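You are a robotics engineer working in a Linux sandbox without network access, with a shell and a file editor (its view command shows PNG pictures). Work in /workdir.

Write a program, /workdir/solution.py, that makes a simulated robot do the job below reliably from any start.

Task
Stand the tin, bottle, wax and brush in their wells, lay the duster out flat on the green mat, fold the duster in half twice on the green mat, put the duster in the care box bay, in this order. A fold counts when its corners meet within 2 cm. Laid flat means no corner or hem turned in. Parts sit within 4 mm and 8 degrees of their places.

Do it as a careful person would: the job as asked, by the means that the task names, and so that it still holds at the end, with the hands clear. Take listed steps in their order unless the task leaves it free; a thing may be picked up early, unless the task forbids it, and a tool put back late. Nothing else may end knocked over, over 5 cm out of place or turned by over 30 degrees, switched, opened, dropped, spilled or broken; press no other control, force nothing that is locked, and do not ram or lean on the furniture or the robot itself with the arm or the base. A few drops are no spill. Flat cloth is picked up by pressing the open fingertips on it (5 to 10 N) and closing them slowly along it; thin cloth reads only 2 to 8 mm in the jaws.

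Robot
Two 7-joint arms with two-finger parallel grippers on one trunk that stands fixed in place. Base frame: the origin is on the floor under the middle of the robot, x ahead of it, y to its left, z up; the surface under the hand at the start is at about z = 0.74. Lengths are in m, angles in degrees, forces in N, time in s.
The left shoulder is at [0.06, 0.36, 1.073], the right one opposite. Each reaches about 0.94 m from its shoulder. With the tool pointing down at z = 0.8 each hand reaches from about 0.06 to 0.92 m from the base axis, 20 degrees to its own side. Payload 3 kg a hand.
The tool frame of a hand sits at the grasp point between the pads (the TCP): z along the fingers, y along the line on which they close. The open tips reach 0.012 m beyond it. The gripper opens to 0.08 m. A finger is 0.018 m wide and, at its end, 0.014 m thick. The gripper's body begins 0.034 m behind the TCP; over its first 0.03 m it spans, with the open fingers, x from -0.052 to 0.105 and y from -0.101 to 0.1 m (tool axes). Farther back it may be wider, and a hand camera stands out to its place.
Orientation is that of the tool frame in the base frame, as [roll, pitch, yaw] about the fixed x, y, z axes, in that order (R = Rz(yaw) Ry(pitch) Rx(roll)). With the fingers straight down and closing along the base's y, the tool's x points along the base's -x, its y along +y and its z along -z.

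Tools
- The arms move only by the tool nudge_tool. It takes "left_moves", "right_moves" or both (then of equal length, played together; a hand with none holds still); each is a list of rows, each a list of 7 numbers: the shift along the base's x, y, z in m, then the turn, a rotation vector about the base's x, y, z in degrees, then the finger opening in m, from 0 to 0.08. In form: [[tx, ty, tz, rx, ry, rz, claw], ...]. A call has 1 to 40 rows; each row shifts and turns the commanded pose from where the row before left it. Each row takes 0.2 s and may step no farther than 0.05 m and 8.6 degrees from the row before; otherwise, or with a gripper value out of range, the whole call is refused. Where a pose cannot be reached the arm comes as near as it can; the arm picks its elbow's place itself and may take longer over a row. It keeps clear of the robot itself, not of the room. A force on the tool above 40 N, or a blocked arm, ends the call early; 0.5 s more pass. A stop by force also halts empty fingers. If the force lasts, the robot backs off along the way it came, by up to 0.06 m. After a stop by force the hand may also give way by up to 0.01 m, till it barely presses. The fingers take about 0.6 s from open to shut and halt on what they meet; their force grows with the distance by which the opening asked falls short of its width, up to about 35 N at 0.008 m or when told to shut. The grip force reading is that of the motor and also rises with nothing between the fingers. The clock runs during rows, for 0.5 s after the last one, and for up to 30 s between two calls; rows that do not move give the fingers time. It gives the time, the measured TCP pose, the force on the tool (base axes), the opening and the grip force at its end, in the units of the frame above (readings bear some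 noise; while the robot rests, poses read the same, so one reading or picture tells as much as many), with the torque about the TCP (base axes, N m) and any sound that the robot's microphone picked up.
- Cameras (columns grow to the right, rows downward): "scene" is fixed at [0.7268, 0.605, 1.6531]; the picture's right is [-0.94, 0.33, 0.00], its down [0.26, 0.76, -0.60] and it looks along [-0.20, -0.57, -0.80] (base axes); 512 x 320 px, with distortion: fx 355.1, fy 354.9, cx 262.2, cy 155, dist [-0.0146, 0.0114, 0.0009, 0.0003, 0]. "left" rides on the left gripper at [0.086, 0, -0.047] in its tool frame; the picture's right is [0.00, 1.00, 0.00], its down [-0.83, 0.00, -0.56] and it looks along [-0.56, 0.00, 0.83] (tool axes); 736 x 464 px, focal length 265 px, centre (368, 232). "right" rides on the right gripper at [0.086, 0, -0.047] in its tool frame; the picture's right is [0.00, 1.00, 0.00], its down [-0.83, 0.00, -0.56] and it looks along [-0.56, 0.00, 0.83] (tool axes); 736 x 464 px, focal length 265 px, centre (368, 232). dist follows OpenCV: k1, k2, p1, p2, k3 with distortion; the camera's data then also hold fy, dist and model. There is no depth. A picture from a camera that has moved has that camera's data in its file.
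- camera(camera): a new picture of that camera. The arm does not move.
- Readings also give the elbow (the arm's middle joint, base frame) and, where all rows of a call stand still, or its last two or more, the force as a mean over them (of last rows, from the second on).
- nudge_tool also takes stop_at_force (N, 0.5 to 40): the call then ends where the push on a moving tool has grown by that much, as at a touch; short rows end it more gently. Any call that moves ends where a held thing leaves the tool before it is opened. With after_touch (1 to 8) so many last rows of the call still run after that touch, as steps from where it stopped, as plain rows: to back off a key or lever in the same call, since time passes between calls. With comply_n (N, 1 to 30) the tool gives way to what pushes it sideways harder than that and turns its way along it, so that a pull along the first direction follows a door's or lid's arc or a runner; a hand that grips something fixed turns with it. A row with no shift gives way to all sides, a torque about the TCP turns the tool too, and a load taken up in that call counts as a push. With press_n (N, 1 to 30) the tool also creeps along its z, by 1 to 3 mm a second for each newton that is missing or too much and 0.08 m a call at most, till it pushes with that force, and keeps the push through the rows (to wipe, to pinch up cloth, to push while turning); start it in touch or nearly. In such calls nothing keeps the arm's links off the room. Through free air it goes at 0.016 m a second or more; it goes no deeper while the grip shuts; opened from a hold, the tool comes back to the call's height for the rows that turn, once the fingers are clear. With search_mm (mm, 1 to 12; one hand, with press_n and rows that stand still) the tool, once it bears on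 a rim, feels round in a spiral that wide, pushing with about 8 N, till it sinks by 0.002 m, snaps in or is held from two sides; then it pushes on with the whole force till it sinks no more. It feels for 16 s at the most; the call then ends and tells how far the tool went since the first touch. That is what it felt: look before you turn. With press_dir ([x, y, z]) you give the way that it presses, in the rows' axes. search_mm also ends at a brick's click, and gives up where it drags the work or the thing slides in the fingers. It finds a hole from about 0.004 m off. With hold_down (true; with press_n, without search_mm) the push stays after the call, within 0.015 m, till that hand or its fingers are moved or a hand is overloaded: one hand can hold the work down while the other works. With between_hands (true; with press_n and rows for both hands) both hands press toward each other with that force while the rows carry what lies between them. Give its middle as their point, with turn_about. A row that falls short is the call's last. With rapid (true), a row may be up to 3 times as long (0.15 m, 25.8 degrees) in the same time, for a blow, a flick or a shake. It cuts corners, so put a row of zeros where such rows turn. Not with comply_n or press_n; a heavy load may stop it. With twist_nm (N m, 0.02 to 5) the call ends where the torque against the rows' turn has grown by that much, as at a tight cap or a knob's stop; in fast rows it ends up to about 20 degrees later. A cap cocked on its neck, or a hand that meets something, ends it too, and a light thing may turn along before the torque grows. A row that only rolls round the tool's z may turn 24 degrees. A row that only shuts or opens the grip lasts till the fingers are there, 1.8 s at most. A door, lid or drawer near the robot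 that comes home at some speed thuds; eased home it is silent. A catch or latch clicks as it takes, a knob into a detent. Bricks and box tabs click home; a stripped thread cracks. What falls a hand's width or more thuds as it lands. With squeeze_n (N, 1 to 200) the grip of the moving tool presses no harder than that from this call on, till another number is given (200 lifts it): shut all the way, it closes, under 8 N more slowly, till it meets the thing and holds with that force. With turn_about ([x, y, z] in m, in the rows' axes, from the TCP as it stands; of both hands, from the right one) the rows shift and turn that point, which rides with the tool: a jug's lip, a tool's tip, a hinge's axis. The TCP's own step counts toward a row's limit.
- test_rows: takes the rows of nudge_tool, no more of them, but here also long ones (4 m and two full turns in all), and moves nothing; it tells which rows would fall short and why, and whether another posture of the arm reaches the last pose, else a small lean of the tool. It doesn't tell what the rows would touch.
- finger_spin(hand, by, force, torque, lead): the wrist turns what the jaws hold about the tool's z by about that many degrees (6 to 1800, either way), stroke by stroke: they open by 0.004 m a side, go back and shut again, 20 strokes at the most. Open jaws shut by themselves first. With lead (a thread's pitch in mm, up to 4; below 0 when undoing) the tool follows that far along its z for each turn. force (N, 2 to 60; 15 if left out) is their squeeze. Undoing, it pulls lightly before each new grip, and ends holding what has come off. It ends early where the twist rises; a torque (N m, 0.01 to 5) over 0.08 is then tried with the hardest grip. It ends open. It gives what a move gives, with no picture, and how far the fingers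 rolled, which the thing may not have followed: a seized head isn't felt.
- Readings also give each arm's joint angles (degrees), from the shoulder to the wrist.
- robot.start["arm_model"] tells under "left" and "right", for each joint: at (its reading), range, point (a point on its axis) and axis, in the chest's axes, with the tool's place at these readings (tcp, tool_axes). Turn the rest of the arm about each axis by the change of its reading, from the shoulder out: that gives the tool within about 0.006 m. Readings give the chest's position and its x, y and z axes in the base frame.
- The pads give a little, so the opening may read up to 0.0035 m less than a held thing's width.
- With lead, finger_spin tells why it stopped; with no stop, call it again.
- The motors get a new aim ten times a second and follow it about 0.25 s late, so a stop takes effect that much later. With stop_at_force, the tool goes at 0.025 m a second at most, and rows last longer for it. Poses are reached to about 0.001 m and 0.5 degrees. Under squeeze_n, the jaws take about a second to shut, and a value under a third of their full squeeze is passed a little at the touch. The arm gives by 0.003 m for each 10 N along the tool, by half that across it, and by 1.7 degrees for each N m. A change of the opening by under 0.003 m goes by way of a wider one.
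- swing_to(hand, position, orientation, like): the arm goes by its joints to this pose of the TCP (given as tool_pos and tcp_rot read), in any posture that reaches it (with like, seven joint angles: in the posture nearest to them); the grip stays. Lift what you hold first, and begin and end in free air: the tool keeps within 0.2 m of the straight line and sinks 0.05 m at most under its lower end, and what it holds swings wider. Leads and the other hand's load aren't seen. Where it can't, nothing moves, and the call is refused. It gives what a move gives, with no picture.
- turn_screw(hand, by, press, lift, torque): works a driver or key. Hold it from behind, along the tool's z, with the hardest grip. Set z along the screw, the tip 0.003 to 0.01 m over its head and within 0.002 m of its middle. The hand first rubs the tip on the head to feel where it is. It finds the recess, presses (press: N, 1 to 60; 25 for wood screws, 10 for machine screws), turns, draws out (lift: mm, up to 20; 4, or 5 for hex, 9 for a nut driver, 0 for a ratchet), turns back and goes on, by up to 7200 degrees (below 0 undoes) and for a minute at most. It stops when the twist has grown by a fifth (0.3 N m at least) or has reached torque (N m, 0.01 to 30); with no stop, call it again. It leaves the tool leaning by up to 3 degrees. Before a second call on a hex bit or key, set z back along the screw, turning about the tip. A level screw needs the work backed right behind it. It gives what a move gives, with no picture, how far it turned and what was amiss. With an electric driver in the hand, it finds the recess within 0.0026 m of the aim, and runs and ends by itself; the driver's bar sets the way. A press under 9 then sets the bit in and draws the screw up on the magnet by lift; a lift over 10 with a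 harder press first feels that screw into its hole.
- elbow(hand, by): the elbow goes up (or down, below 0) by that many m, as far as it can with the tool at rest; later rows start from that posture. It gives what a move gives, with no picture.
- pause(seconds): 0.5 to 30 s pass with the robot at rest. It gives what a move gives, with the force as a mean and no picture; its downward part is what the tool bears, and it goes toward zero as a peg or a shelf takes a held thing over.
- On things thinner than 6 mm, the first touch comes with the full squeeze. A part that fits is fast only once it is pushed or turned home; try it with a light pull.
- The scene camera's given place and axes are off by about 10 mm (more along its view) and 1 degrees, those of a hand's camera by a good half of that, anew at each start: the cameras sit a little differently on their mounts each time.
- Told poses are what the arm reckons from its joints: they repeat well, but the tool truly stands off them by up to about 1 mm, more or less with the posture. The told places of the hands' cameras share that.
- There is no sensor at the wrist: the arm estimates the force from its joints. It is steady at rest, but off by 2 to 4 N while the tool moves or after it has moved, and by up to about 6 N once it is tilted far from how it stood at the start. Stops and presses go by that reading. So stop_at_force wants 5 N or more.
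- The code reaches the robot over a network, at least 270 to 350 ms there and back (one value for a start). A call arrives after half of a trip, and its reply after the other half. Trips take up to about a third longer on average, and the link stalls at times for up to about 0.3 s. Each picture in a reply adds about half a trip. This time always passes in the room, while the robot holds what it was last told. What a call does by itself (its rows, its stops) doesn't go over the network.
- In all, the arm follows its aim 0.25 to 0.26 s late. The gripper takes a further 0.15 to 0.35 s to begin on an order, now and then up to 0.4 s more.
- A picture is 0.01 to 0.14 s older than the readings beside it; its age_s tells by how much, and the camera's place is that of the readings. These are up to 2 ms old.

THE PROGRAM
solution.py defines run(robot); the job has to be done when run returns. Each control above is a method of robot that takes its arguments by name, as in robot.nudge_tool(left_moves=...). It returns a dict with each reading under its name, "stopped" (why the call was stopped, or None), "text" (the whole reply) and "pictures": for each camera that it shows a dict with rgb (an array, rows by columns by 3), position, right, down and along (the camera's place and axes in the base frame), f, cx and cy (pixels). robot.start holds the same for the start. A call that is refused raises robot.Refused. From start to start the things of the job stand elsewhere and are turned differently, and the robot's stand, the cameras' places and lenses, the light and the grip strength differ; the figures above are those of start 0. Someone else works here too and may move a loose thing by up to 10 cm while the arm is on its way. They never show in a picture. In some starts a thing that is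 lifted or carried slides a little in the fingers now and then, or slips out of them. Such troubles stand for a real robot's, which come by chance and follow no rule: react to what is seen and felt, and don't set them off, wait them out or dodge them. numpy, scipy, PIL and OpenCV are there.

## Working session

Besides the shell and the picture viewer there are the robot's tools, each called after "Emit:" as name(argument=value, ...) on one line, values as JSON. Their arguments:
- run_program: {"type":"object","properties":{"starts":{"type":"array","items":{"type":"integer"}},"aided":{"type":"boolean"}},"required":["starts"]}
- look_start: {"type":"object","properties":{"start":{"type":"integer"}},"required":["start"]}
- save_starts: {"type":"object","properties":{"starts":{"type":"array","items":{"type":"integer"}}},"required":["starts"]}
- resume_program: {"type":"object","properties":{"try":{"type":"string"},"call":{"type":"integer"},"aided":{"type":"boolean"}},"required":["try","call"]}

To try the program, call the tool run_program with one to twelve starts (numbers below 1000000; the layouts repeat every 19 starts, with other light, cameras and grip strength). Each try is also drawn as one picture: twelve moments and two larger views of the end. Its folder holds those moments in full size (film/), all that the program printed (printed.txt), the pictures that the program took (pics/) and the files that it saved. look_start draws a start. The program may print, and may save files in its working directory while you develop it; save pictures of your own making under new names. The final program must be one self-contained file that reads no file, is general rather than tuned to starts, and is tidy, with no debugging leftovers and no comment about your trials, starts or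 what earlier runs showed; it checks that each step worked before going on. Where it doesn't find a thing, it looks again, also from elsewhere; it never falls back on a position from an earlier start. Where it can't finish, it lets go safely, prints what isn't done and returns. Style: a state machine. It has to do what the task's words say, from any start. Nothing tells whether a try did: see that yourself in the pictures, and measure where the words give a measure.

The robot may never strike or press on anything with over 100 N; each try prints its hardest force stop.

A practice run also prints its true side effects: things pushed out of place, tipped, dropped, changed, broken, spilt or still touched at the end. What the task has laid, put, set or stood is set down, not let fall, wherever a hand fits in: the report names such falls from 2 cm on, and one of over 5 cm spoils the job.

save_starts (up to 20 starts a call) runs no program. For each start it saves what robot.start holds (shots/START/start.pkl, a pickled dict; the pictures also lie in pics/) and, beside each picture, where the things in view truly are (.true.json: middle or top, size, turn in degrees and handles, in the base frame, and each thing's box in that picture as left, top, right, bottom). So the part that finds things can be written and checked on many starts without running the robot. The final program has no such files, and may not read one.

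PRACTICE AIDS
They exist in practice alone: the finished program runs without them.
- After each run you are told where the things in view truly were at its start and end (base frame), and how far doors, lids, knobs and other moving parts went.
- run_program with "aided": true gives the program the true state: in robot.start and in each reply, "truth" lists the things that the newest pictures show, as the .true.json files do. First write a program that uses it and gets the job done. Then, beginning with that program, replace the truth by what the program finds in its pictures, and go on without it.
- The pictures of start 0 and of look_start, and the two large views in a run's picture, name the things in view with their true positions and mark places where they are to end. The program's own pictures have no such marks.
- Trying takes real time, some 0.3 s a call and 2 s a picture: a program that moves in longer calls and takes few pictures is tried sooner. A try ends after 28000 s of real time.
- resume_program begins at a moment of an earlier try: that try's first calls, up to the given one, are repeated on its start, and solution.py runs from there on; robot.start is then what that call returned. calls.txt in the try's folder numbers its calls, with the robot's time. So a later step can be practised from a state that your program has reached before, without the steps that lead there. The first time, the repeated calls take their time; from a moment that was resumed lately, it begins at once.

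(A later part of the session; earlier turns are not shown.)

```bash
cd /workdir; cat src/e_plan.py src/f_outline.py
```

```text
# ------------------------------------------------------------------ planning a transfer

Obstacle = namedtuple("Obstacle", "pose half is_round")
Transfer = namedtuple("Transfer", "cost hand pick place goal width")
CARRY_Z = 0.78
RELEASE_GAP = 0.006


def lattice(low, high, counts):
    return np.array(list(itertools.product(*map(np.linspace, low, high, counts))))


HAND_BODY = np.vstack([lattice((-0.021, -0.101, -0.036), (0.021, 0.101, -0.036), (3, 15, 1)),
                       lattice((-0.027, -0.101, -0.1), (0.027, 0.101, -0.056), (2, 15, 3)),
                       lattice((-0.052, -0.02, -0.074), (-0.035, 0.02, -0.034), (2, 3, 3)),
                       lattice((0.072, -0.018, -0.07), (0.105, 0.018, -0.034), (2, 3, 2)),
                       lattice((0.035, 0, -0.075), (0.06, 0, -0.075), (3, 1, 1))])
FINGER = np.vstack([lattice((-0.009, 0, -0.006), (0.009, 0.014, 0.012), (3, 3, 3)),
                    lattice((-0.011, 0.006, -0.034), (0.011, 0.026, -0.02), (2, 3, 2))])


def hand_points(jaw):
    finger = FINGER + [0, jaw / 2, 0]
    return np.vstack([finger, finger * [1, -1, 1], HAND_BODY])


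def arm_balls(hand, pose):
    """Centres of balls of 0.058 m radius that hold the wrist and the forearm."""
    wrist = wrist_of(hand, pose)
    return np.vstack([placed(pose, [(0, 0, -0.15), (0, 0, -WRIST_TO_TCP)]),
                      np.linspace(wrist, elbow_of(hand, wrist), 9)[:6]])


def gap_to(obstacles, points):
    """Least distance from the points to the table and the obstacles, below zero inside."""
    points = points.reshape(-1, 3)
    gap = points[:, 2].min() - TABLE_Z
    for pose, half, is_round in obstacles:
        local = abs((points - pose.p) @ pose.R)
        if is_round:
            local[:, 0], local[:, 1] = np.hypot(local[:, 0], local[:, 1]), 0
        out = local - half
        gap = min(gap, (np.linalg.norm(np.maximum(out, 0), axis=1) + np.minimum(out.max(1), 0)).min())
    return gap


def part_obstacles(part, pose):
    return [Obstacle(Pose(placed(pose, (solid.min(0) + solid.max(0)) / 2), pose.R),
                     np.ptp(solid, axis=0) / 2, part.is_round) for solid in part.solids]


def box_obstacles(box):
    x, y = BOX_HALF
    blocks = [((-x, -y, 0), (x, y, FLOOR_Z)), ((INSERT_X, -y, 0), (x, y, INSERT_Z)),
              ((-x, -y, 0), (BOX_WALL - x, y, RIM_Z)), ((x - BOX_WALL, -y, 0), (x, y, RIM_Z)),
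              ((-x, -y, 0), (x, BOX_WALL - y, RIM_Z)), ((-x, y - BOX_WALL, 0), (x, y, RIM_Z))]
    return [Obstacle(Pose(placed(box, (low + high) / 2), box.R), (high - low) / 2, False)
            for low, high in np.array(blocks)]


def well_pose(box, name):
    return Pose(placed(box, (WELL_X, WELL_Y[name], FLOOR_Z)), box.R)


def spun(pose, yaws):
    return [Pose(pose.p, turn(yaw * UP) @ pose.R) for yaw in yaws]


def grips(part, pose):
    """Ways to grip a part with level jaws: the tool's pose, the width held, and a cost."""
    corners = placed(pose, part.corners)
    middle, top = placed(pose, part.middle), corners[:, 2].max()
    upright = abs(pose.R[2, 2]) > 0.7
    level_axis = pose.R[:, 0] if upright else pose.R[:, 2]
    step = 15 if upright and part.is_round else 90
    leans = (15, 0, -15, -25, -35, -42, -48) if upright else (45, 20, 0, -20, -45, -55, -70)
    if part.name == "bottle":
        middle = placed(pose, 0.05 * UP if upright else 0.042 * UP)
    for yaw, lean in itertools.product(bearing(level_axis) + np.arange(0, 360, step), leans):
        R = tool(yaw, lean)
        width, length = np.ptp(corners @ R[:, 1]), np.ptp(corners @ compass(yaw))
        tip = -(FINGER @ R[2]).min()
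        z = top - (0.0115 if part.name == "tin" else 0.014) + tip
        if part.name == "bottle" or not upright:
            z = max(middle[2], corners[:, 2].min() + tip + 0.003)
        shifts = [0] if part.is_round or lean > -30 else [0, length / 2 - 0.011, length / 2 - 0.006]
        for shift in shifts if width < 0.066 else []:
            cost = (lean / 60) ** 2 + 20 * shift + 0.3 * (width > length + 0.002)
            yield Pose(at_height(middle + shift * compass(yaw), z), R), width, cost


class Planner:
    """Finds grips and routes that keep the hand and its load off the things round it."""

    def __init__(self, box, parts, duster):
        self.box, self.parts, self.duster = box, parts, duster

    def obstacles(self, but):
        return box_obstacles(self.box) + [o for name, pose in self.parts.items() if name != but
                                          for o in part_obstacles(PARTS[name], pose)]

    def on_duster(self, points):
        """Share of the points that may be in the heap of cloth."""
        points = points.reshape(-1, 3)
        low = points[points[:, 2] < TABLE_Z + 0.05]
        return (self.duster.query(low[:, :2])[0] < 0.005).sum() / len(points)

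    def standing_cost(self, hand, pose, jaw, obstacles):
        """Cost of bringing the hand straight down to a pose; infinite if that can't be done."""
        if not (within_reach(hand, pose) and within_reach(hand, raised(pose, 0.06))
                and pose.p[1] * SIDE[hand] > -0.3):
            return np.inf
        lifts = np.arange(0, 0.07, 0.012)[:, None, None] * UP
        points = placed(pose, hand_points(jaw))
        fingers, body = points[:2 * len(FINGER)], points[2 * len(FINGER):]
        gap = min(gap_to(obstacles, body + lifts), gap_to(obstacles, fingers + lifts) + 0.003,
                  gap_to(obstacles, arm_balls(hand, pose)) - 0.058)
        if gap < 0.0025:
            return np.inf
        return (150 * max(0, 0.009 - gap) + 40 * max(0, 0.02 - spare_reach(hand, pose))
                + 3 * self.on_duster(fingers))

    def release_pose(self, place, width):
        """The place pose, raised as far as the fingers need to clear the rim of the box."""
        fingers = placed(place, hand_points(width + RELEASE_GAP))[:2 * len(FINGER)]
        for lift in np.arange(0, 0.0065, 0.001):
            if gap_to(box_obstacles(self.box), fingers + lift * UP) > 0.001:
                break
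        return raised(place, lift)

    def transfers(self, part, pose, goals):
        """All ways to move a part to one of the goals in one grip, the best first."""
        obstacles, own = self.obstacles(part.name), part_obstacles(part, pose)
        found, known = [], {}
        for hand, (pick, width, cost) in itertools.product(HANDS, list(grips(part, pose))):
            cost += self.standing_cost(hand, pick, width + 0.014, obstacles)
            if cost == np.inf or gap_to(own, placed(pick, HAND_BODY)) < 0.003:
                continue
            for goal in goals:
                place = chain(goal, chain(inverse(pose), pick))
                key = (hand, *np.round(np.r_[place.p * 500, place.R.ravel() * 20]))
                if key not in known:
                    known[key] = self.standing_cost(hand, self.release_pose(place, width),
                                                    width + RELEASE_GAP, obstacles)
                if known[key] < np.inf:
                    twist = unwound_yaw(hand, place)[1] - unwound_yaw(hand, pick)[1]
                    found.append(Transfer(cost + known[key] + (twist / 200) ** 2,
                                          hand, pick, place, goal, width))
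        return sorted(found, key=lambda transfer: transfer.cost)

    def to_well(self, part, pose):
        yaws = range(0, 360, 15 if part.is_round else 180)
        return self.transfers(part, pose, spun(well_pose(self.box, part.name), yaws))

    def to_bay(self, part, pose):
        """Ways to stand a part up in the bay so that a new grip can take it to its well."""
        goals = []
        for y in (0.0, -0.05, 0.05):
            spot = Pose(placed(self.box, BAY_MIDDLE + [0, y, 0]), self.box.R)
            others = self.obstacles(part.name)[len(box_obstacles(self.box)):]
            if gap_to(others, spot.p + 0.03 * UP) > 0.029:
                goals += spun(spot, range(0, 360, 30))
        return self.transfers(part, pose, goals)

    def route(self, part, transfer, end):
        """Way points from the pick to the end pose, low but clear of everything."""
        hand, pick = transfer.hand, transfer.pick
        load = placed(chain(inverse(transfer.place), transfer.goal), part.points)
        points = np.vstack([load, hand_points(transfer.width)])
        obstacles, best = self.obstacles(part.name), (np.inf, None)
        detours = [None] + [BAY_MIDDLE + [x, y, 0] for x in (0, -0.1, -0.2) for y in (0, -0.1, 0.1)]

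        def at_level(pose, z):
            return raised(pose, z - placed(pose, load)[:, 2].min())

        for z, detour in itertools.product((CARRY_Z, CARRY_Z + 0.015, CARRY_Z + 0.06), detours):
            way = [at_level(pick, z), at_level(end, z)]
            if detour is not None:
                halfway = blend(hand, *way, [0.5])[0]
                way.insert(1, at_level(Pose(placed(self.box, detour), halfway.R), z))
            poses = [p for a, b in zip(way, way[1:]) for p in blend(hand, a, b, np.linspace(0, 1, 20))]
            cloud = np.array([placed(p, points) for p in poses])
            gap = min(gap_to(obstacles, cloud), gap_to(
                obstacles, np.array([arm_balls(hand, p) for p in poses])) - 0.058)
            cost = (sum(norm(b.p - a.p) for a, b in zip(way, way[1:])) + 20 * (z - CARRY_Z)
                    + 300 * max(0, 0.006 - gap) + 30 * max(0, 0.013 - gap)
                    + 10 * self.on_duster(cloud[:, :len(load)]))
            if cost < best[0] and all(within_reach(hand, p) for p in poses):
                best = (cost, way + [end])
        return best[1]


# ------------------------------------------------------------------ the duster's outline

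SQUARE = 0.298
# `arms` point from the corner along its two edges, `runs` tell how far these go on straight.
Corner = namedtuple("Corner", "p angle arms runs blunt")


def left_of(v):
    return np.cross(UP, v)


def crossing(a, u, b, v):
    """Where the level line through a along u meets the one through b along v."""
    return a + u * ((b - a) @ left_of(v)) / (u @ left_of(v))


class Outline:
    """The edge of the duster as a camera sees it on the table: points, anticlockwise."""

    GAP = 0.0015

    def __init__(self, view, middle, half=0.42, height=0.003):
        chart = Chart(at_height(middle, TABLE_Z + height), half, 0.001)
        blue, seen = chart.draw(view, view.blueness())
        contours = cv2.findContours(np.uint8((blue > 0) & seen), cv2.RETR_EXTERNAL,
                                    cv2.CHAIN_APPROX_NONE)[0]
        contour = max(contours, key=cv2.contourArea, default=None)
        self.area = 0 if contour is None else cv2.contourArea(contour) * chart.cell ** 2
        if self.area < 0.0004:
            raise Setback("the duster is not in sight")
        pixels = contour[::-1 if cv2.contourArea(contour, True) > 0 else 1, 0]
        cut = ~ndimage.binary_erosion(seen, iterations=3)[pixels[:, 1], pixels[:, 0]]
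        ring = ndimage.gaussian_filter1d(chart.place(pixels), 1.2, axis=0, mode="wrap")
        length = np.r_[0, np.cumsum(np.linalg.norm(np.diff(ring, axis=0), axis=1))]
        at = np.arange(0, length[-1], self.GAP)
        self.points = np.stack([np.interp(at, length, c) for c in ring.T], 1)
        self.true = np.interp(at, length, cut) == 0
        self.whole, self.eye = self.true.all(), view.eye.p
        moments = cv2.moments(contour)
        self.middle = chart.place(np.array([moments["m10"], moments["m01"]]) / moments["m00"])

    def corners(self):
        """The places where the edge turns outwards by more than 50 degrees, in their order."""
        ahead, behind = (np.roll(self.points, k, 0) - self.points for k in (-14, 14))
        angles = np.degrees(np.arctan2(np.cross(ahead, behind)[:, 2], (ahead * behind).sum(1))) % 360
        angles = angles + 1e-6 * np.arange(len(angles))
        tips = (angles == ndimage.minimum_filter1d(angles, 25, mode="wrap")) & (angles < 130)
        return [self._corner(k) for k in np.nonzero(tips & self.true)[0]]

    def _corner(self, k):
        tip, lines = self.points[k], []
        for way in (1, -1):
            arm = self.points[(k + way * np.arange(5, 215)) % len(self.points)]
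            for end in range(12, len(arm)):
                chord = arm[end] - arm[0]
                if abs((arm[:end] - arm[0]) @ left_of(unit(chord))).max() > 0.003 + 0.015 * norm(chord):
                    break
            start = arm[:min(40, max(12, end - 5))]
            along = np.linalg.svd(start - start.mean(0), full_matrices=False)[2][0]
            along *= np.sign(along @ (arm[11] - arm[0]))
            lines.append((start.mean(0), along, norm(arm[end] - tip)))
        (a, u, _), (b, v, _) = lines
        angle = (bearing(v) - bearing(u)) % 360
        p = crossing(a, u, b, v) if 60 < angle < 120 else tip
        return Corner(p, angle, (u, v), (lines[0][2], lines[1][2]), norm(p - tip))

    def tips(self):
        """The points of the edge that stand out farthest in some direction."""
        hull = cv2.approxPolyDP(cv2.convexHull(np.float32(self.points[:, :2])), 0.008, True)[:, 0]
        return [self.nearest(at_height(p, self.middle[2])) for p in hull]

    def depth(self, p):
        """How far inside the edge a point lies."""
        return cv2.pointPolygonTest(np.float32(self.points[:, :2] * 1000), tuple(1000 * p[:2]), True) / 1000

    def nearest(self, p):
        return self.points[np.argmin(np.linalg.norm(self.points - p, axis=1))]

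    def jut(self, tip):
        """From the mean of the edge round a tip to the tip: the longer, the sharper it is."""
        k = np.argmin(np.linalg.norm(self.points - tip, axis=1))
        return self.points[k] - self.points[np.arange(k - 30, k + 31) % len(self.points)].mean(0)

    def quadrangle(self):
        """Corners of four lines that are fitted to the edge, anticlockwise from near left."""
        ring = np.c_[cv2.boxPoints(cv2.minAreaRect(np.float32(self.points[:, :2]))), self.points[:4, 2]]
        ring = ring[np.argsort([(bearing(p - ring.mean(0)) - 90) % 360 for p in ring])]
        sides = []
        for a, b in zip(ring, np.roll(ring, -1, 0)):
            along, across = unit(b - a), left_of(unit(b - a))
            s, t = (self.points - a) @ along, (self.points - a) @ across
            own = (abs(s - norm(b - a) / 2) < norm(b - a) / 2 - 0.015) & (t < 0.03)
            slope, offset = np.polyfit(s[own], t[own], 1) if own.sum() > 10 else (0, 0)
            sides.append((a + offset * across, unit(along + slope * across)))
        return np.array([crossing(*sides[k - 1], *sides[k]) for k in range(4)])

    def shift_to(self, other, spot, shift=np.zeros(3), radius=0.045):
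        """How far the edge near a spot has to move to lie on that of another outline."""
        near = self.points[np.linalg.norm((self.points - spot)[:, :2], axis=1) < radius]
        edge = other.points[other.true]
        if len(near) == 0 or len(edge) == 0:
            return shift, np.inf
        tree = cKDTree(edge)
        for _ in range(30):
            distance, nearest = tree.query(near + shift)
            weights = 1 / (1 + (distance / max(2 * np.median(distance), 0.002)) ** 2) ** 2
            shift = shift + np.average(edge[nearest] - near - shift, 0, weights)
        return at_height(shift, 0), np.median(distance)

    def correction(self, close, spot):
        """How far the edge near a spot is from where this outline has it, told by a closer one.

        An edge that stands up from the table shows in different places from the two cameras.
        """
        if norm((self.nearest(spot) - spot)[:2]) > 0.04:
            return np.zeros(3)
        shift, misfit = self.shift_to(close, spot)
        slant, close_slant = (at_height(spot - o.eye, 0) / (o.eye - spot)[2] for o in (self, close))
        apart = close_slant - slant
        height = np.clip(shift @ apart / (apart @ apart + 0.02), 0, 0.03)
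        log('correction', shift * 1000, misfit * 1000, height * 1000)  # DEV
        if misfit > 0.008 or norm(shift - height * apart) > 0.022:
            raise Setback("the duster is not where it was")
        return shift - height * close_slant


def is_square(corner, slack=12):
    return abs(corner.angle - 90) < slack and min(corner.runs) > 0.035 and corner.blunt < 0.008
```

```bash
cd /workdir; cat src/g_seat.py; cat show.sh folds.py; cat variants.txt queue.txt
```

```text
# ------------------------------------------------------------------ looking round

SEEN, SEATED = 0.27, 0.15
WELL_DEPTH = INSERT_Z - FLOOR_Z
SUNK = {name: part.sunk(WELL_DEPTH) for name, part in PARTS.items()}
STANDING, LEVEL = [0.002, 0.002, 0.001, 0.2, 0.2, 0.4], [0.002, 0.002, 1e-5, 0.001, 0.001, 0.4]
ASIDE = [(0, 0, 0), (0.06, 0.08, -0.03), (0.02, -0.1, 0), (0, 0.12, 0.02), (0.08, -0.05, -0.05)]


class Bench:
    """What the cameras have told of the things on the table."""

    def __init__(self, robot, arms):
        self.robot, self.arms = robot, arms
        self.errors = {h: np.zeros(6) for h in HANDS}
        self.casts = dict.fromkeys(HANDS)
        self.mat = self.box = None
        self.parts, self.seated = {}, set()
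        self.duster = cKDTree([(0, 0)])

    def picture(self, hand):
        picture = self.robot.camera(camera=hand)["pictures"][hand]
        pickle.dump((self.errors, self.casts, self.mat and tuple(self.mat), self.box and tuple(self.box)), open('cal.dev', 'wb'))  # DEV
        return View(picture, self.arms.width(hand), self.errors[hand], self.casts[hand])

    def look(self, hand, pose):
        """A picture from an empty hand at this pose, or as near to it as the arm comes."""
        self.arms.park(OTHER[hand])
        way = self.arms.overhead(**{hand: pose})
        stopped = self.arms.feel(way[0], {**way[1], hand + "_jaw": 0.08}, way[2], still(hand))
        if stopped:
            raise Setback(stopped)
        return self.picture(hand)

    def survey(self, attempt):
        """Find the mat and the box, and by their lines how the cameras sit on the hands."""
        aside = np.array(ASIDE[attempt % len(ASIDE)])
        if attempt == 0:
            pictures = self.robot.start["pictures"]
        else:
            self.arms.park(*HANDS)
            pictures = {c: self.robot.camera(camera=c)["pictures"][c] for c in (*HANDS, "scene")}
        views = {h: [View(pictures[h], self.arms.width(h))] for h in HANDS}
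        score, mat = find_mat([View(pictures["scene"]), *views["left"], *views["right"]])
        spot = aside + (mat.p if score > 0.4 else BENCH_MIDDLE)
        for offset, *angles in (((-0.03, 0.12, 0), 90, 25, 0.36), ((-0.09, 0, 0), 180, 0, 0.4)):
            views["right"].append(self.look("right", eye_pose(spot + offset, *angles)))
        score, box = find_box(views["left"] + views["right"])
        spot = aside + (box.p if score > 0.3 else BENCH_MIDDLE + [0, 0.2, 0])
        for offset, *angles in (((-0.1, -0.08, 0), -90, 25, 0.34), ((-0.14, -0.03, 0), 180, 0, 0.38)):
            views["left"].append(self.look("left", eye_pose(spot + offset, *angles)))
        both = views["left"] + views["right"]
        (mat_score, mat), (box_score, box) = find_mat(both), find_box(both)
        if mat_score < 0.5 or box_score < 0.3:
            raise Setback("the mat or the box is not in sight")
        mat, box, errors, share = calibrate(views, mat, box)
        log('survey', mat_score, box_score, share, mat.p, box.p, bearing(box.R[:, 0]))  # DEV
        if share < 0.55:
            raise Setback("the outlines of the mat and the box are not clear")
        self.mat, self.box, self.errors = mat, box, errors
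        self.casts = {h: views[h][-1].cast for h in HANDS}
        views = {h: [view.corrected(errors[h]) for view in views[h]] for h in HANDS}
        self.note_parts(views["left"][1:] + views["right"][2:])

    def overview(self, attempt):
        """Look over the table from above, and bring the places of the things up to date."""
        spot = self.box.p + [-0.13, -0.08, 0] + ASIDE[attempt % len(ASIDE)]
        view = self.look("left", eye_pose(spot, 180, 0, 0.42))
        box, share = fit_box([view], self.box, LEVEL, (4, 2))
        log('overview', share, (box.p - self.box.p) * 1000)  # DEV
        if share < 0.4:
            self.survey(attempt + 1)
        else:
            self.move_box(level_pose(*box.p[:2], bearing(box.R[:, 0])))
            self.note_parts([view])

    def move_box(self, box):
        self.box = box
        self.parts.update({name: well_pose(box, name) for name in self.seated})

    def note_parts(self, views):
        chart = Chart(at_height(self.mat.p, TABLE_Z + 0.015), 0.36, 0.005)
        self.duster = cKDTree(np.vstack([
            chart.points[chart.merge(views, lambda v: v.blueness()) > 0.03][:, :2], (0, 0)]))
        for name, part in PARTS.items():
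            in_well = self.in_well(name, views)
            if name in self.seated and in_well > SEATED:
                continue
            pose, sure = self.parts.pop(name, None), 0
            if pose is not None and name not in self.seated:
                pose, sure = part.fit(views, pose, SLIDING, (4, 2))
            if sure < part.sure:
                pose, sure = find_part(part, views, self.box, (self.mat.p + self.box.p) / 2, 0.48)
            log('noted', name, sure, off_truth(self.robot, part, pose))  # DEV
            self.seated.discard(name)
            if in_well > max(SEATED, sure - 0.1):
                self.parts[name] = well_pose(self.box, name)
                self.seated.add(name)
            elif sure > SEEN:
                self.parts[name] = pose

    def in_well(self, name, views):
        """How sure it is that the part stands in its well."""
        well = well_pose(self.box, name)
        pose, sure = SUNK[name].fit(views, well, SLIDING / 4, (4, 2))
        log('seated?', name, sure, (pose.p - well.p) * 1000, off_truth(self.robot, PARTS[name], well))  # DEV
        return sure if norm(pose.p - well.p) < 0.004 else 0.0


# ------------------------------------------------------------------ standing a part in its well

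class Seating:
    """Takes one part to its well, or first to the bay where no single grip will do."""

    def __init__(self, bench, part):
        self.bench, self.arms, self.part = bench, bench.arms, part
        self.transfer = self.planner = self.held = None
        self.to_well = True

    def plan(self):
        bench, part, before = self.bench, self.part, self.transfer
        self.planner, pose = Planner(bench.box, bench.parts, bench.duster), bench.parts[part.name]
        for self.to_well in (True, False):
            transfers = (self.planner.to_well if self.to_well else self.planner.to_bay)(part, pose)
            if before:
                transfers.sort(key=lambda t: t.cost + (t.hand != before.hand)
                               + norm(turn_of(t.pick.R @ before.pick.R.T)) / 60)
            for transfer in transfers[:12]:
                route = self.planner.route(part, transfer, transfer.place)
                if route and (self.to_well or self.planner.to_well(part, transfer.goal)):
                    self.arms.park(OTHER[transfer.hand])
                    way = [*self.arms.overhead(**{transfer.hand: transfer.pick}),
                           *[{transfer.hand: pose} for pose in route]]
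                    if self.arms.can_follow(*way):
                        self.transfer = transfer
                        log('plan', part.name, self.to_well, transfer.hand, transfer.cost, [(unwound_yaw(transfer.hand, p)[1], norm(tilt_and_yaw(p.R)[0])) for p in (transfer.pick, transfer.place)])  # DEV
                        return
        raise Setback(f"no grip is open on the {part.name}")

    def pick(self):
        """Look at the part from just above until it stays where it is, and grip it."""
        bench, arms, part = self.bench, self.arms, self.part
        self.plan()
        for _ in range(5):
            expected, before = bench.parts[part.name], self.transfer
            view = bench.look(before.hand, raised(before.pick, 0.07))
            pose, sure = find_part(part, [view], bench.box, expected.p, 0.15)
            log('close', part.name, sure, off_truth(bench.robot, part, pose))  # DEV
            if sure < SEEN:
                raise Setback(f"the {part.name} is not where it was")
            bench.parts[part.name] = pose
            self.plan()
            if self.transfer.hand == before.hand and norm(self.transfer.pick.p - before.pick.p) < 0.015:
                break
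        hand, pick, width = self.transfer.hand, self.transfer.pick, self.transfer.width
        arms.move({hand: raised(pick, 0.06), hand + "_jaw": width + 0.014}, still(hand))
        if arms.feel({hand: pick}, step=0.01, stop_at_force=9):
            raise Setback(f"the hand met something over the {part.name}")
        arms.move({hand + "_jaw": 0}, still(hand))
        self.held = chain(inverse(self.transfer.place), self.transfer.goal)
        if not -0.006 < arms.width(hand) - width < 0.004:
            raise Setback(f"the {part.name} is not squarely in the jaws")

    def carry(self):
        hand = self.transfer.hand
        route = self.planner.route(self.part, self.transfer, self.transfer.place)
        if route is None:
            raise Setback(f"no way is open for the {self.part.name}")
        self.arms.move(*[{hand: pose} for pose in route[:-1]], still(hand), step=0.03)

    def sight(self):
        """The tool pose that stands the part at its goal, from one picture of the part and the box."""
        bench, part, hand = self.bench, self.part, self.transfer.hand
        if self.arms.width(hand) < self.transfer.width / 2:
            raise Setback(f"the {part.name} has slipped out of the jaws")
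        view, now = bench.picture(hand), self.arms.pose(hand)
        x, y, z = now.R.T
        slides = np.array([[*0.003 * x, 0, 0, 0], [*0.003 * z, 0, 0, 0], [0, 0, 0, *4 * y],
                           [*0.0007 * y, 0, 0, 0], [0, 0, 0, *0.5 * x], [0, 0, 0, *0.5 * z]])
        pose, sure = max((part.fit([view], chain(now, self.held), slides, reaches, 0.45)
                          for reaches in ((5, 3, 2), (16, 10, 5, 3, 2))), key=lambda fit: fit[1])
        for name in (*bench.seated, part.name):
            view.hide(placed(pose if name == part.name else bench.parts[name], PARTS[name].corners))
        box, share = fit_box([view], bench.box, STANDING, (8, 5, 3, 2))
        log('sight', part.name, sure, off_truth(bench.robot, part, pose), 'slid', (pose.p - chain(now, self.held).p) * 1000, turn_of(pose.R @ chain(now, self.held).R.T), 'box', share, (well_pose(box, part.name).p - well_pose(bench.box, part.name).p) * 1000)  # DEV
        if sure > SEEN:
            self.held = chain(inverse(now), pose)
        if share < 0.35:
            raise Setback("the box is not where it was")
        goal = chain(box, chain(inverse(self.planner.box), self.transfer.goal))
        bench.move_box(level_pose(*box.p[:2], bearing(box.R[:, 0])))
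        return chain(Pose(goal.p, self.transfer.goal.R), inverse(self.held))

    def set_down(self):
        arms, hand = self.arms, self.transfer.hand
        place = self.sight()
        for attempt in range(4):
            arms.move({hand: Pose(at_height(place.p, arms.aim[hand].p[2]), place.R)},
                      {hand: raised(place, WELL_DEPTH + 0.007)}, still(hand), step=0.02)
            place = self.sight()
            lowest = self.planner.release_pose(place, self.transfer.width)
            arms.move({hand: raised(place, WELL_DEPTH + 0.004)}, still(hand))
            arms.feel({hand: lowest}, step=0.003, stop_at_force=7)
            log('inserted', (arms.pose(hand).p - place.p) * 1000, (lowest.p - place.p) * 1000)  # DEV
            if self.to_well and arms.pose(hand).p[2] > place.p[2] + 0.008:
                arms.feel(still(hand), press_n=8, search_mm=5, press_dir=[0, 0, -1])
                log('searched', (arms.pose(hand).p - place.p) * 1000, arms.reading['text'][:300])  # DEV
            if not self.to_well or arms.pose(hand).p[2] < place.p[2] + 0.008:
                break
            arms.move({hand: raised(arms.aim[hand], 0.008)})
        else:
            raise Setback(f"the {self.part.name} does not go into its well")
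        self.let_go()
        self.bench.parts[self.part.name] = self.transfer.goal
        if self.to_well:
            if self.bench.in_well(self.part.name, [self.bench.picture(hand)]) < SEATED:
                raise Setback(f"the {self.part.name} does not sit in its well")
            self.bench.seated.add(self.part.name)

    def let_go(self):
        arms, hand = self.arms, self.transfer.hand
        arms.move({hand + "_jaw": max(self.transfer.width, arms.width(hand)) + RELEASE_GAP}, still(hand))
        self.held = None
        arms.move({hand: raised(arms.aim[hand], 0.03), "step": 0.01},
                  {hand: raised(arms.aim[hand], 0.07)}, still(hand))

    def put_back(self):
        """Set a part that is still in the jaws down where it was picked up."""
        if self.held is None:
            return
        arms, hand, pick = self.arms, self.transfer.hand, self.transfer.pick
        if arms.width(hand) > 0.005 and norm(arms.aim[hand].p - pick.p) > 0.01:
            above = arms.overhead(**{hand: raised(pick, 0.025)})
            arms.feel(*above, step=0.03)
            arms.feel({hand: pick}, step=0.005, stop_at_force=7)
        self.let_go()
#!/bin/bash
# show.sh run-glob : the log lines that are not robot calls (plus stopped calls)
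for d in $(ls -d runs/$1 | sort -V); do echo "== $d"; grep -v '^#[0-9]* pic' $d/log.txt | grep -E -v '^#.*(\] +|\} )$' | sed -E 's/([0-9]\.[0-9]{3})[0-9]+/\1/g; s/, /,/g' | grep -E "${2:-.}" | cut -c1-${3:-200}; done
# folds.py run-glob : true corners through the folds, relative to their mean, in mm
import glob,re,sys,numpy as np
for d in sorted(sum([glob.glob('runs/'+g) for g in sys.argv[1].split(',')],[]),key=lambda s:(s[:8],int(re.findall(r'\d+',s.split('start')[-1])[0]))):
    L=open(d+'/log.txt').read().split('\n'); print('==',d,L[0][8:][-150:]); stage=None; prev=''
    for l in L:
        if l.startswith('ACT'): 
            stage=l.split()[1] if 'fold' in l or 'stow' in l else None
            if stage=='fold1': print('  flat z',((c[:,2]-.74)*1e3).round().astype(int).tolist())
        if l.startswith('SETB') and stage: print('  ',l[:90])
        if l.startswith('lifted') or l.startswith('pinched') or l.startswith('hanging'): w=re.search(r'\[.*?\]',l); w=w and np.round(eval(w[0]),1).tolist()
        if 'TRUE' in l:
            c=np.array(eval(re.search(r'\[\[.*\]\]',l)[0])); tag=prev.split()[0]
            if stage and (tag=='outline' or len(sys.argv)>2 and tag in sys.argv[2]):
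                D=np.linalg.norm(c[:,None]-c,axis=2)*1e3
                if stage=='fold1':
                    j=np.argsort(D[0])[1]; k=[i for i in range(1,4) if i!=j]; P=sorted([(0,j),k],key=lambda p:-c[p[0],1])
                    s=' '.join(f'{D[a,b]:.0f} {((c[a]-c[b])*1e3*np.sign(c[a,2]-c[b,2]+1e-6)).round().astype(int).tolist()}' for a,b in P)
                else:
                    s=f'3D {D.max():.0f} xy {np.linalg.norm((c[:,None]-c)[...,:2],axis=2).max()*1e3:.0f} '+str(((c-[*np.median(c,0)[:2],.74])*1e3).round().astype(int).tolist())
                print(f'  {stage:5} {tag[:4]}',s,'top',round((float(l.split('top')[1].split()[0])-.74)*1e3),w)
        if not l.startswith('#') and l.strip() and 'TRUE' not in l: prev=l
        elif 'TRUE' in l: prev='x'
{'all':dict(skip=1,layings=6,setbacks=4,once=1),
 3:dict(), 7:dict(margin=0.045), 8:dict(margin=0.045), 9:dict(), 11:dict(), 15:dict(margin=0.045), 17:dict(), 4:dict(margin=0.045)}
```

```bash
cd /workdir; ./show.sh '025_*' 'ACT|SETB|taut|lifted|sides' 130; python3 folds.py '025_*'
```

```text
== runs/025_start3
sides 0 [-116.069,-198.409,-62.791,-202.436] 0.199 corner gaps [33,9,7,11]
ACT tip [0.628,-0.184] [0.678,-0.378] 0.3
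lifted [4.4,1.9]
taut 0.306 True [0.0,-3.9,0.0] [0.6,3.7,1.4]
sides 0 [-39.408,-46.185,-46.635,-180.895] 0.461 corner gaps [-7,14,3,40]
ACT tip [0.672,-0.059] [0.518,-0.221] 0.345
lifted [2.4,1.9]
taut 0.245 True [0.1,-4.3,-0.4] [-1.3,3.4,-0.1]
sides 0 [-18.498,-4.268,-14.372,-10.630] 0.917 corner gaps [0,5,4,5]
ACT hem [0.454,-0.092] [0.445,-0.345] 0.527
lifted [1.9,2.7]
sides 0 [-13.597,-2.843,-8.286,-7.236] 0.947 corner gaps [6,2,0,0]
ACT fold1
lifted [2.0,2.4]
sides 1 [0.689,-0.567,-9.923,-3.382] 0.972 corner gaps [3,7,-2,-2]
ACT fold2
lifted [3.6]
sides 2 [11.955,-8.014,-5.557,12.013] 1.038 corner gaps [10,6,1,8]
ACT stow
lifted [4.100]
== runs/025_start4
sides 0 [-175.287,-64.547,-181.005,-67.438] 0.236 corner gaps [7,81,15,9]
ACT tip [0.512,-0.011] [0.650,-0.150] 0.304
lifted [2.5,0.0]
SETBACK the fingers took up no cloth
sides 0 [-165.173,-44.217,-165.730,-74.121] 0.248 corner gaps [7,89,16,7]
ACT tip [0.500,-0.007] [0.611,-0.182] 0.3
lifted [2.7,3.1]
taut 0.380 False [-0.4,-4.8,0.3] [0.8,4.8,0.3]
SETBACK stopped in row 17 (left hand): the force on the tool passed its limit at 40 N (the readings are from after the stop); the 
sides 0 [-81.451,-118.310,89.538,-99.797] 0.419 corner gaps [75,42,7,19]
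ACT hem [0.420,-0.147] [0.543,-0.29] 0.452
lifted [2.3,2.9]
SETBACK the left arm fell short
sides 0 [-53.784,-142.701,90.914,-88.007] 0.446 corner gaps [64,45,6,19]
ACT tip [0.379,-0.161] [0.533,-0.350] 0.336
lifted [2.9,2.9]
taut 0.277 True [0.0,-2.4,-0.3] [0.6,1.8,0.5]
sides 0 [-6.383,-57.155,-8.442,-22.518] 0.848 corner gaps [0,7,-4,-4]
ACT hem [0.418,0.010] [0.443,-0.198] 0.537
lifted [2.5,2.5]
sides 0 [-5.921,-6.941,-8.065,-2.247] 0.960 corner gaps [3,8,2,0]
ACT fold1
lifted [2.2,2.2]
sides 1 [-2.928,-3.130,-2.667,-0.992] 0.977 corner gaps [4,5,1,-3]
ACT fold2
lifted [7.0]
sides 2 [10.640,-1.605,3.853,5.334] 1.060 corner gaps [15,3,1,9]
ACT stow
lifted [3.4]
sides 2 [15.698,6.047,12.689,-1.904] 1.110 corner gaps [13,11,3,11]
== runs/025_start7
sides 0 [-153.689,-119.853,-181.306,-66.032] 0.21 corner gaps [-4,-3,16,43]
ACT tip [0.657,-0.105] [0.825,-0.226] 0.315
lifted [2.0,0.0]
SETBACK the fingers took up no cloth
sides 0 [-151.640,-123.238,-157.847,-76.343] 0.218 corner gaps [-5,-4,17,59]
ACT tip [0.651,-0.104] [0.771,-0.256] 0.291
lifted [2.0,3.2]
taut 0.334 True [0.7,-3.1,-0.7] [-0.1,4.2,-0.1]
sides 0 [-113.578,-114.391,30.945,-91.759] 0.412 corner gaps [37,69,10,12]
ACT tip [0.559,-0.283] [0.687,-0.426] 0.31
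lifted [2.5,2.7]
taut 0.202 True [-0.1,-2.6,-0.7] [1.6,4.4,-1.3]
sides 0 [-8.115,-24.546,-46.932,-14.951] 0.826 corner gaps [-1,10,39,-1]
ACT hem [0.517,-0.159] [0.541,-0.359] 0.536
lifted [2.5,2.5]
sides 0 [-9.299,-4.107,-14.507,-10.515] 0.937 corner gaps [1,3,1,-4]
ACT hem [0.526,-0.110] [0.522,-0.325] 0.533
lifted [2.5,2.5]
sides 0 [-1.036,-2.806,-13.435,-5.385] 0.961 corner gaps [4,4,1,-1]
ACT fold1
lifted [2.5,2.5]
sides 1 [3.648,-0.791,-4.964,-1.143] 0.990 corner gaps [4,5,-1,1]
ACT fold2
lifted [7.0]
sides 2 [8.746,-3.044,4.728,4.922] 1.044 corner gaps [8,2,4,8]
ACT stow
lifted [3.7]
sides 2 [6.878,0.310,3.499,7.097] 1.058 corner gaps [7,2,1,3]
== runs/025_start8
sides 0 [-129.485,-204.270,-101.193,-192.062] 0.173 corner gaps [52,6,5,10]
ACT tip [0.539,-0.096] [0.603,-0.247] 0.263
lifted [2.0,0.0]
SETBACK the fingers took up no cloth
sides 0 [-132.551,-197.384,-103.610,-191.632] 0.176 corner gaps [47,8,9,7]
ACT tip [0.531,-0.100] [0.607,-0.220] 0.252
lifted [4.6,2.6]
SETBACK the left arm fell short
sides 0 [-147.124,-176.195,-164.673,-87.702] 0.210 corner gaps [12,56,-4,8]
ACT tip [0.500,-0.085] [0.513,-0.259] 0.279
lifted [4.6,2.9]
taut 0.252 True [0.6,-5.2,0.7] [0.2,1.7,1.1]
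sides 0 [-42.229,-150.754,-28.265,-230.313] 0.311 corner gaps [15,5,3,0]
ACT tip [0.684,-0.042] [0.569,-0.269] 0.309
lifted [2.6,2.6]
taut 0.381 False [2.2,-2.9,0.5] [1.4,0.1,1.5]
SETBACK the way for the duster is out of reach
SETBACK the duster is not wholly in sight
== runs/025_start9
sides 0 [-143.928,-155.763,-45.024,-89.950] 0.324 corner gaps [-3,15,4,23]
ACT drag [0.684,-0.206]
lifted [3.2]
sides 0 [73.637,-198.588,80.611,-148.728] 0.451 corner gaps [52,53,18,31]
ACT tip [0.654,-0.164] [0.545,-0.426] 0.312
lifted [2.6,3.2]
taut 0.323 True [0.5,-3.2,0.1] [1.6,4.3,-0.8]
sides 0 [-56.697,-150.920,16.879,-24.225] 0.504 corner gaps [-4,14,29,36]
ACT hem [0.552,-0.294] [0.687,-0.507] 0.519
lifted [2.6,2.6]
sides 0 [-7.785,-8.235,-9.974,-1.905] 0.952 corner gaps [4,5,4,2]
ACT fold1
lifted [2.3,2.3]
sides 1 [7.828,-6.740,-2.211,0.958] 0.989 corner gaps [8,14,3,0]
ACT fold2
lifted [7.2]
sides 2 [10.220,-2.237,9.945,2.913] 1.061 corner gaps [1,4,8,8]
ACT stow
lifted [4.100]
sides 2 [8.305,-0.763,-3.647,3.928] 1.013 corner gaps [13,4,14,7]
== runs/025_start11
sides 0 [-87.892,-154.666,-105.738,-138.618] 0.25 corner gaps [4,15,3,86]
ACT tip [0.687,-0.088] [0.780,-0.298] 0.308
lifted [1.9,2.6]
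taut 0.317 True [-0.3,-4.9,-1.8] [0.3,5.5,0.5]
sides 0 [-48.207,-76.696,-11.965,4.716] 0.631 corner gaps [0,11,90,16]
ACT hem [0.694,-0.005] [0.526,-0.219] 0.52
lifted [2.4,0.0]
SETBACK the fingers took up no cloth
sides 0 [-25.464,-113.685,4.383,5.170] 0.654 corner gaps [1,9,55,15]
ACT hem [0.672,-0.012] [0.515,-0.186] 0.497
lifted [2.6,2.2]
sides 0 [-8.586,-0.468,-7.859,-3.682] 0.964 corner gaps [5,3,3,2]
ACT fold1
lifted [2.2,2.6]
sides 1 [14.637,-0.811,-7.078,-0.902] 0.997 corner gaps [8,14,2,2]
ACT fold2
lifted [7.8]
sides 2 [12.476,-0.635,1.486,-1.308] 1.031 corner gaps [12,3,2,5]
ACT stow
lifted [7.8]
sides 2 [-0.197,2.971,-3.440,-2.612] 0.986 corner gaps [4,3,6,4]
== runs/025_start15
sides 0 [-176.690,-64.086,-165.306,-60.138] 0.256 corner gaps [9,78,20,11]
ACT tip [0.615,-0.105] [0.760,-0.243] 0.306
lifted [1.9,1.6]
taut 0.383 False [-2.1,-1.1,1.2] [0.8,2.5,0.4]
sides 0 [-247.056,-85.600,134.082,20.463] 0.481 corner gaps [17,51,13,17]
ACT tip [0.679,-0.010] [0.516,-0.172] 0.312
lifted [2.7,1.9]
taut 0.250 True [-2.5,-3.2,-1.0] [0.2,2.7,-0.8]
sides 0 [-38.260,-1.960,-12.649,-17.029] 0.847 corner gaps [41,6,1,5]
ACT hem [0.765,-0.041] [0.751,-0.253] 0.455
lifted [3.0,2.4]
sides 0 [-5.184,-6.525,-17.380,-14.377] 0.928 corner gaps [2,5,2,-3]
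ACT hem [0.542,-0.057] [0.526,-0.256] 0.533
lifted [2.4,2.4]
sides 0 [-4.019,-2.414,-8.532,-3.729] 0.968 corner gaps [2,0,3,1]
ACT fold1
lifted [2.2,2.4]
sides 1 [4.147,0.155,-6.336,-2.891] 0.986 corner gaps [4,5,-1,0]
ACT fold2
lifted [3.5]
sides 2 [7.703,5.089,4.030,4.170] 1.078 corner gaps [12,3,5,14]
ACT stow
lifted [3.8]
sides 2 [-6.436,1.689,6.900,20.386] 1.080 corner gaps [14,7,6,13]
== runs/025_start17
sides 0 [-164.768,-132.370,-171.112,-118.070] 0.190 corner gaps [13,4,12,24]
ACT tip [0.672,-0.087] [0.728,-0.249] 0.269
lifted [1.9,3.8]
taut 0.273 True [-0.2,-4.3,-1.0] [1.5,2.9,-1.0]
sides 0 [-88.071,-132.150,-39.067,8.951] 0.508 corner gaps [7,21,50,14]
ACT hem [0.759,0.026] [0.578,-0.151] 0.518
lifted [2.4,2.4]
sides 0 [-4.808,-0.348,-8.799,-4.366] 0.968 corner gaps [6,4,2,-1]
ACT fold1
lifted [2.4,2.4]
sides 1 [4.487,0.035,-7.382,0.526] 0.994 corner gaps [9,4,0,-1]
ACT fold2
lifted [2.9]
SETBACK the duster is not fully in the jaws
SETBACK the duster is not fully in the jaws
SETBACK the duster is not fully in the jaws
SETBACK the duster is not fully in the jaws
== runs/025_start3 {'skip': 1, 'layings': 6, 'setbacks': 4, 'once': 1}
  flat z [2, 1, 12, 3]
  fold1 outl 6 [-3, 1, 5] 12 [-5, 8, 7] top 20 [2.0, 2.4]
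  fold2 outl 3D 37 xy 37 [[-23, -10, 11], [7, 11, 7], [3, 10, 3], [-3, -14, 1]] top 42 [3.6]
  stow  outl 3D 64 xy 64 [[-25, -47, 22], [12, 5, 17], [-2, 2, 11], [3, -2, 7]] top 41 [4.1]
== runs/025_start4 {'skip': 1, 'layings': 6, 'setbacks': 4, 'once': 1, 'margin': 0.045}
  flat z [7, 10, 1, 7]
  fold1 outl 16 [-2, -8, 14] 4 [0, 4, 2] top 16 [2.2, 2.2]
  fold2 outl 3D 44 xy 44 [[6, 14, 2], [-9, -14, 13], [-6, -20, 2], [20, 14, 1]] top 25 [7.0]
  stow  outl 3D 42 xy 42 [[-4, 15, 7], [8, -17, 26], [-25, -15, 14], [5, 15, 7]] top 44 [3.4]
== runs/025_start7 {'skip': 1, 'layings': 6, 'setbacks': 4, 'once': 1, 'margin': 0.045}
  flat z [1, 15, 3, 1]
  fold1 outl 6 [-1, 5, 3] 4 [2, -4, 0] top 14 [2.5, 2.5]
  fold2 outl 3D 30 xy 30 [[-16, -7, 3], [4, 9, 2], [5, 7, 1], [-4, -20, 3]] top 35 [7.0]
  stow  outl 3D 38 xy 38 [[-28, -4, 9], [1, 6, 8], [-1, 4, 7], [10, -8, 7]] top 40 [3.7]
== runs/025_start8 {'skip': 1, 'layings': 6, 'setbacks': 4, 'once': 1, 'margin': 0.045}
== runs/025_start9 {'skip': 1, 'layings': 6, 'setbacks': 4, 'once': 1}
  flat z [13, 1, 1, 17]
  fold1 outl 14 [1, 14, 2] 29 [23, -18, 0] top 19 [2.3, 2.3]
  fold2 outl 3D 32 xy 32 [[16, -1, 5], [-2, -27, 1], [-13, 1, 4], [3, 1, 1]] top 40 [7.2]
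  stow  outl 3D 47 xy 47 [[4, 11, 10], [-4, -34, 7], [-10, -1, 8], [5, 1, 9]] top 38 [4.1]
== runs/025_start11 {'skip': 1, 'layings': 6, 'setbacks': 4, 'once': 1}
  flat z [15, 1, 1, 1]
  fold1 outl 16 [-5, -15, 2] 18 [-12, 13, 2] top 14 [2.2, 2.6]
  fold2 outl 3D 22 xy 21 [[3, 9, 2], [1, 7, 1], [-7, -7, 1], [-1, -12, 9]] top 31 [7.8]
  stow  outl 3D 18 xy 17 [[1, -1, 9], [5, 1, 9], [-1, 2, 7], [-1, -15, 14]] top 33 [7.7]
== runs/025_start15 {'skip': 1, 'layings': 6, 'setbacks': 4, 'once': 1, 'margin': 0.045}
  flat z [6, 5, 4, 8]
  fold1 outl 8 [0, 3, 7] 10 [-4, 6, 7] top 14 [2.2, 2.4]
  fold2 outl 3D 48 xy 48 [[-28, -13, 7], [5, 12, 3], [12, 14, 5], [-4, -12, 1]] top 25 [3.5]
  stow  outl 3D 54 xy 54 [[-27, -40, 15], [-1, 3, 10], [1, 5, 7], [11, -3, 7]] top 37 [3.8]
== runs/025_start17 {'skip': 1, 'layings': 6, 'setbacks': 4, 'once': 1}
  flat z [11, 10, 1, 2]
  fold1 outl 6 [-2, -4, 4] 6 [-1, -5, 3] top 12 [2.4, 2.4]
   SETBACK the duster is not fully in the jaws
   SETBACK the duster is not fully in the jaws
   SETBACK the duster is not fully in the jaws
   SETBACK the duster is not fully in the jaws
```

```bash
cd /workdir; grep -n -B8 -A6 'stopped in row 17' runs/025_start4/log.txt | cut -c1-260 | head -30; echo; grep -n -B8 -A1 'fell short' runs/025_start4/log.txt | cut -c1-220;  echo; grep -n -B4 -A8 'out of reach' runs/025_start8/log.txt | cut -c1-220
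```

```text
79-#37 t=119.7 r=286 right [0.3304, -0.2612, 1.0636] rot [-179.6, -0.2, -89.6] F [0.0, 3.6, -1.1] w 0.0031 q [16, -50, 4, 162, 3, 67, -73] {'stop_at_force': 6} 
80-#38 t=121.5 r=292 left [0.3291, 0.1097, 1.0618] rot [-179.8, 0.1, 90.1] F [-0.4, -4.8, 0.3] w 0.002 q [25, -33, 17, 151, 10, 62, -56] {'stop_at_force': 6} 
81-#38 t=121.5 r=292 right [0.3303, -0.271, 1.0641] rot [-179.5, -0.2, -89.6] F [0.8, 4.8, 0.3] w 0.0031 q [15, -51, 3, 162, 2, 68, -74] {'stop_at_force': 6} 
82-taut 0.3807 False [-0.4, -4.8, 0.3] [0.8, 4.8, 0.3]
83-#39 t=122.5 r=296 left [0.3295, 0.1075, 1.0432] rot [-179.8, 0.1, 90.1] F [0.7, -2.7, 0.0] w 0.002 q [25, -31, 17, 152, 11, 58, -55]  
84-#39 t=122.5 r=296 right [0.3302, -0.2696, 1.0435] rot [-179.9, 0.0, -90.1] F [0.7, 3.4, 0.0] w 0.0031 q [15, -49, 3, 165, 3, 64, -74]  
85-hanging 0.3747
86-   TRUE 0.14 [[0.33, 0.104, 1.035], [0.319, -0.112, 0.846], [0.398, -0.261, 1.036], [0.322, -0.149, 0.908]] top 1.051 
87:#40 t=126.9 r=317 left [0.5651, 0.0761, 0.7873] rot [-179.7, 0.1, 90.1] F [1.0, -2.5, -0.5] w 0.002 q [18, 33, 11, 120, -12, 29, -52]  stopped in row 17 (left hand): the force on the tool passed its limit at 40 N (the readings are from after the stop); the 
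88:#40 t=126.9 r=317 right [0.5648, -0.2965, 0.7843] rot [179.1, 0.1, -89.9] F [1.1, 0.3, -1.9] w 0.0031 q [8, 25, -1, 134, 1, 22, -84]  stopped in row 17 (left hand): the force on the tool passed its limit at 40 N (the readings are from after the stop); the c
89:SETBACK stopped in row 17 (left hand): the force on the tool passed its limit at 40 N (the readings are from after the stop); the commanded pose is now the measured one
90-#41 t=127.9 r=321 left [0.565, 0.0756, 0.7868] rot [179.6, 0.1, 90.1] F [-6.8, 1.2, 24.8] w 0.002 q [18, 33, 10, 120, -12, 28, -52]  
91-#41 t=127.9 r=321 right [0.5635, -0.2963, 0.7768] rot [179.3, 0.1, -89.9] F [0.7, 2.7, -0.6] w 0.0031 q [8, 27, -1, 134, 2, 20, -84]  
92-#42 t=131.2 r=331 left [0.5647, 0.0745, 0.787] rot [179.6, 0.1, 90.1] F [0.3, 0.9, -0.2] w 0.025 q [18, 33, 10, 120, -12, 28, -52]  
93-#42 t=131.2 r=331 right [0.5638, -0.2971, 0.776] rot [179.3, 0.1, -89.9] F [1.4, 1.2, 0.4] w 0.025 q [8, 27, -1, 134, 2, 20, -84]  
94-#43 t=132.8 r=335 left [0.5641, 0.0764, 0.8554] rot [-179.8, 0.3, 90.0] F [-0.4, -0.3, -0.1] w 0.025 q [16, 24, 14, 121, -9, 36, -55]  
95-#43 t=132.8 r=335 right [0.5636, -0.2969, 0.8566] rot [179.3, 0.1, -89.9] F [-0.8, -0.1, -0.5] w 0.025 q [8, 15, 0, 136, 1, 30, -84]  

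115-#52 t=158.2 r=392 right [0.5432, -0.2899, 0.756] rot [-179.5, 8.7, -48.4] F [1.9, 0.7, 9.0] w 0.0029 q [12, 29, -4, 133, 23, 24, -144] {'press_n': 8} 
116-pinched [2.3, 2.9] ['left', 'right']
117-   TRUE 0.42 [[0.527, 0.038, 0.745], [0.418, -0.144, 0.766], [0.593, -0.303, 0.741], [0.454, -0.193, 0.749]] top 0.772 
118-#53 t=160.4 r=402 left [0.4199, -0.1473, 0.7802] rot [179.9, 0.0, 131.8] F [1.0, 0.1, -0.5] w 0.0023 q [32, 42, 23, 109, -27, 35, 24]  
119-#53 t=160.4 r=402 right [0.5419, -0.2904, 0.783] rot [-179.8, 8.9, -48.5] F [0.3, 0.2, -0.5] w 0.0029 q [13, 24, -5, 134, 21, 27, -142]  
120-lifted [2.3, 2.9]
121-#54 t=164.1 r=417 left [0.4199, -0.1452, 0.8301] rot [179.9, -0.1, 130.9] F [0.5, 2.1, -1.0] w 0.0023 q [28, 36, 28, 110, -26, 40, 22]  
122-#54 t=164.1 r=417 right [0.5307, -0.2805, 0.8536] rot [179.6, 7.6, -51.1] F [0.5, 0.3, -1.8] w 0.0029 q [-72, 56, 77, 134, -62, 57, -81]  
123:SETBACK the left arm fell short
124-#55 t=165.7 r=425 left [0.4192, -0.1453, 0.7747] rot [179.9, 0.0, 130.8] F [0.5, -0.1, 0.3] w 0.0023 q [31, 42, 24, 109, -29, 35, 24]  

161-#72 t=207.3 r=559 left [0.3296, 0.0083, 1.0428] rot [179.8, -0.2, 90.1] F [0.8, -4.0, -0.6] w 0.0026 q [10, -21, 40, 140, 16, 57, -50]  
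162-#72 t=207.3 r=559 right [0.3287, -0.3687, 1.0426] rot [-180.0, -0.1, -89.9] F [-0.1, 1.2, 2.5] w 0.0026 q [7, -54, -8, 167, -8, 67, -85]  
163-hanging 0.375
164-   TRUE 0.16 [[0.329, 0.032, 1.039], [0.335, -0.169, 0.875], [0.329, -0.389, 1.041], [0.346, -0.152, 0.865]] top 1.061 
165:SETBACK the way for the duster is out of reach
166-#73 t=211.8 r=581 left [0.3293, 0.0082, 0.7749] rot [179.8, -0.2, 90.1] F [-1.0, -2.1, 0.1] w 0.0026 q [19, 25, 26, 144, -39, 18, -9]  
167-#73 t=211.8 r=581 right [0.3288, -0.3684, 0.7757] rot [-179.9, 0.2, -89.8] F [0.5, -0.9, 2.6] w 0.0026 q [-84, -42, 112, 166, 96, 39, -154]  
168-#74 t=213.8 r=589 left [0.3294, 0.0083, 0.7752] rot [179.8, -0.2, 90.1] F [-0.7, -1.5, 0.3] w 0.0246 q [19, 25, 26, 144, -39, 18, -9]  
169-#74 t=213.8 r=589 right [0.329, -0.369, 0.7756] rot [180.0, 0.2, -89.8] F [1.2, -1.1, 0.9] w 0.0246 q [-84, -42, 112, 166, 96, 39, -154]  
170-#75 t=215.5 r=590 left [0.3301, 0.0087, 0.855] rot [179.8, -0.1, 90.1] F [0.2, -2.1, 0.7] w 0.0246 q [6, 10, 44, 148, -17, 26, -25]  
171-#75 t=215.5 r=590 right [0.3288, -0.3687, 0.8557] rot [180.0, 0.2, -89.8] F [1.1, -2.5, 1.3] w 0.0246 q [-56, -45, 78, 173, 72, 47, -138]  
172-   TRUE 0.34 [[0.244, 0.095, 0.001], [0.387, 0.026, 0.002], [0.38, -0.218, 0.014], [0.391, 0.033, 0.005]] top 0.042 
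173-#76 t=219.3 r=595 left [0.3998, 0.5803, 1.0198] rot [-179.6, 0.4, 134.8] F [-0.5, -1.5, -0.8] w 0.0246 q [-34, -21, 1, 149, 1, 52, -79]  
```

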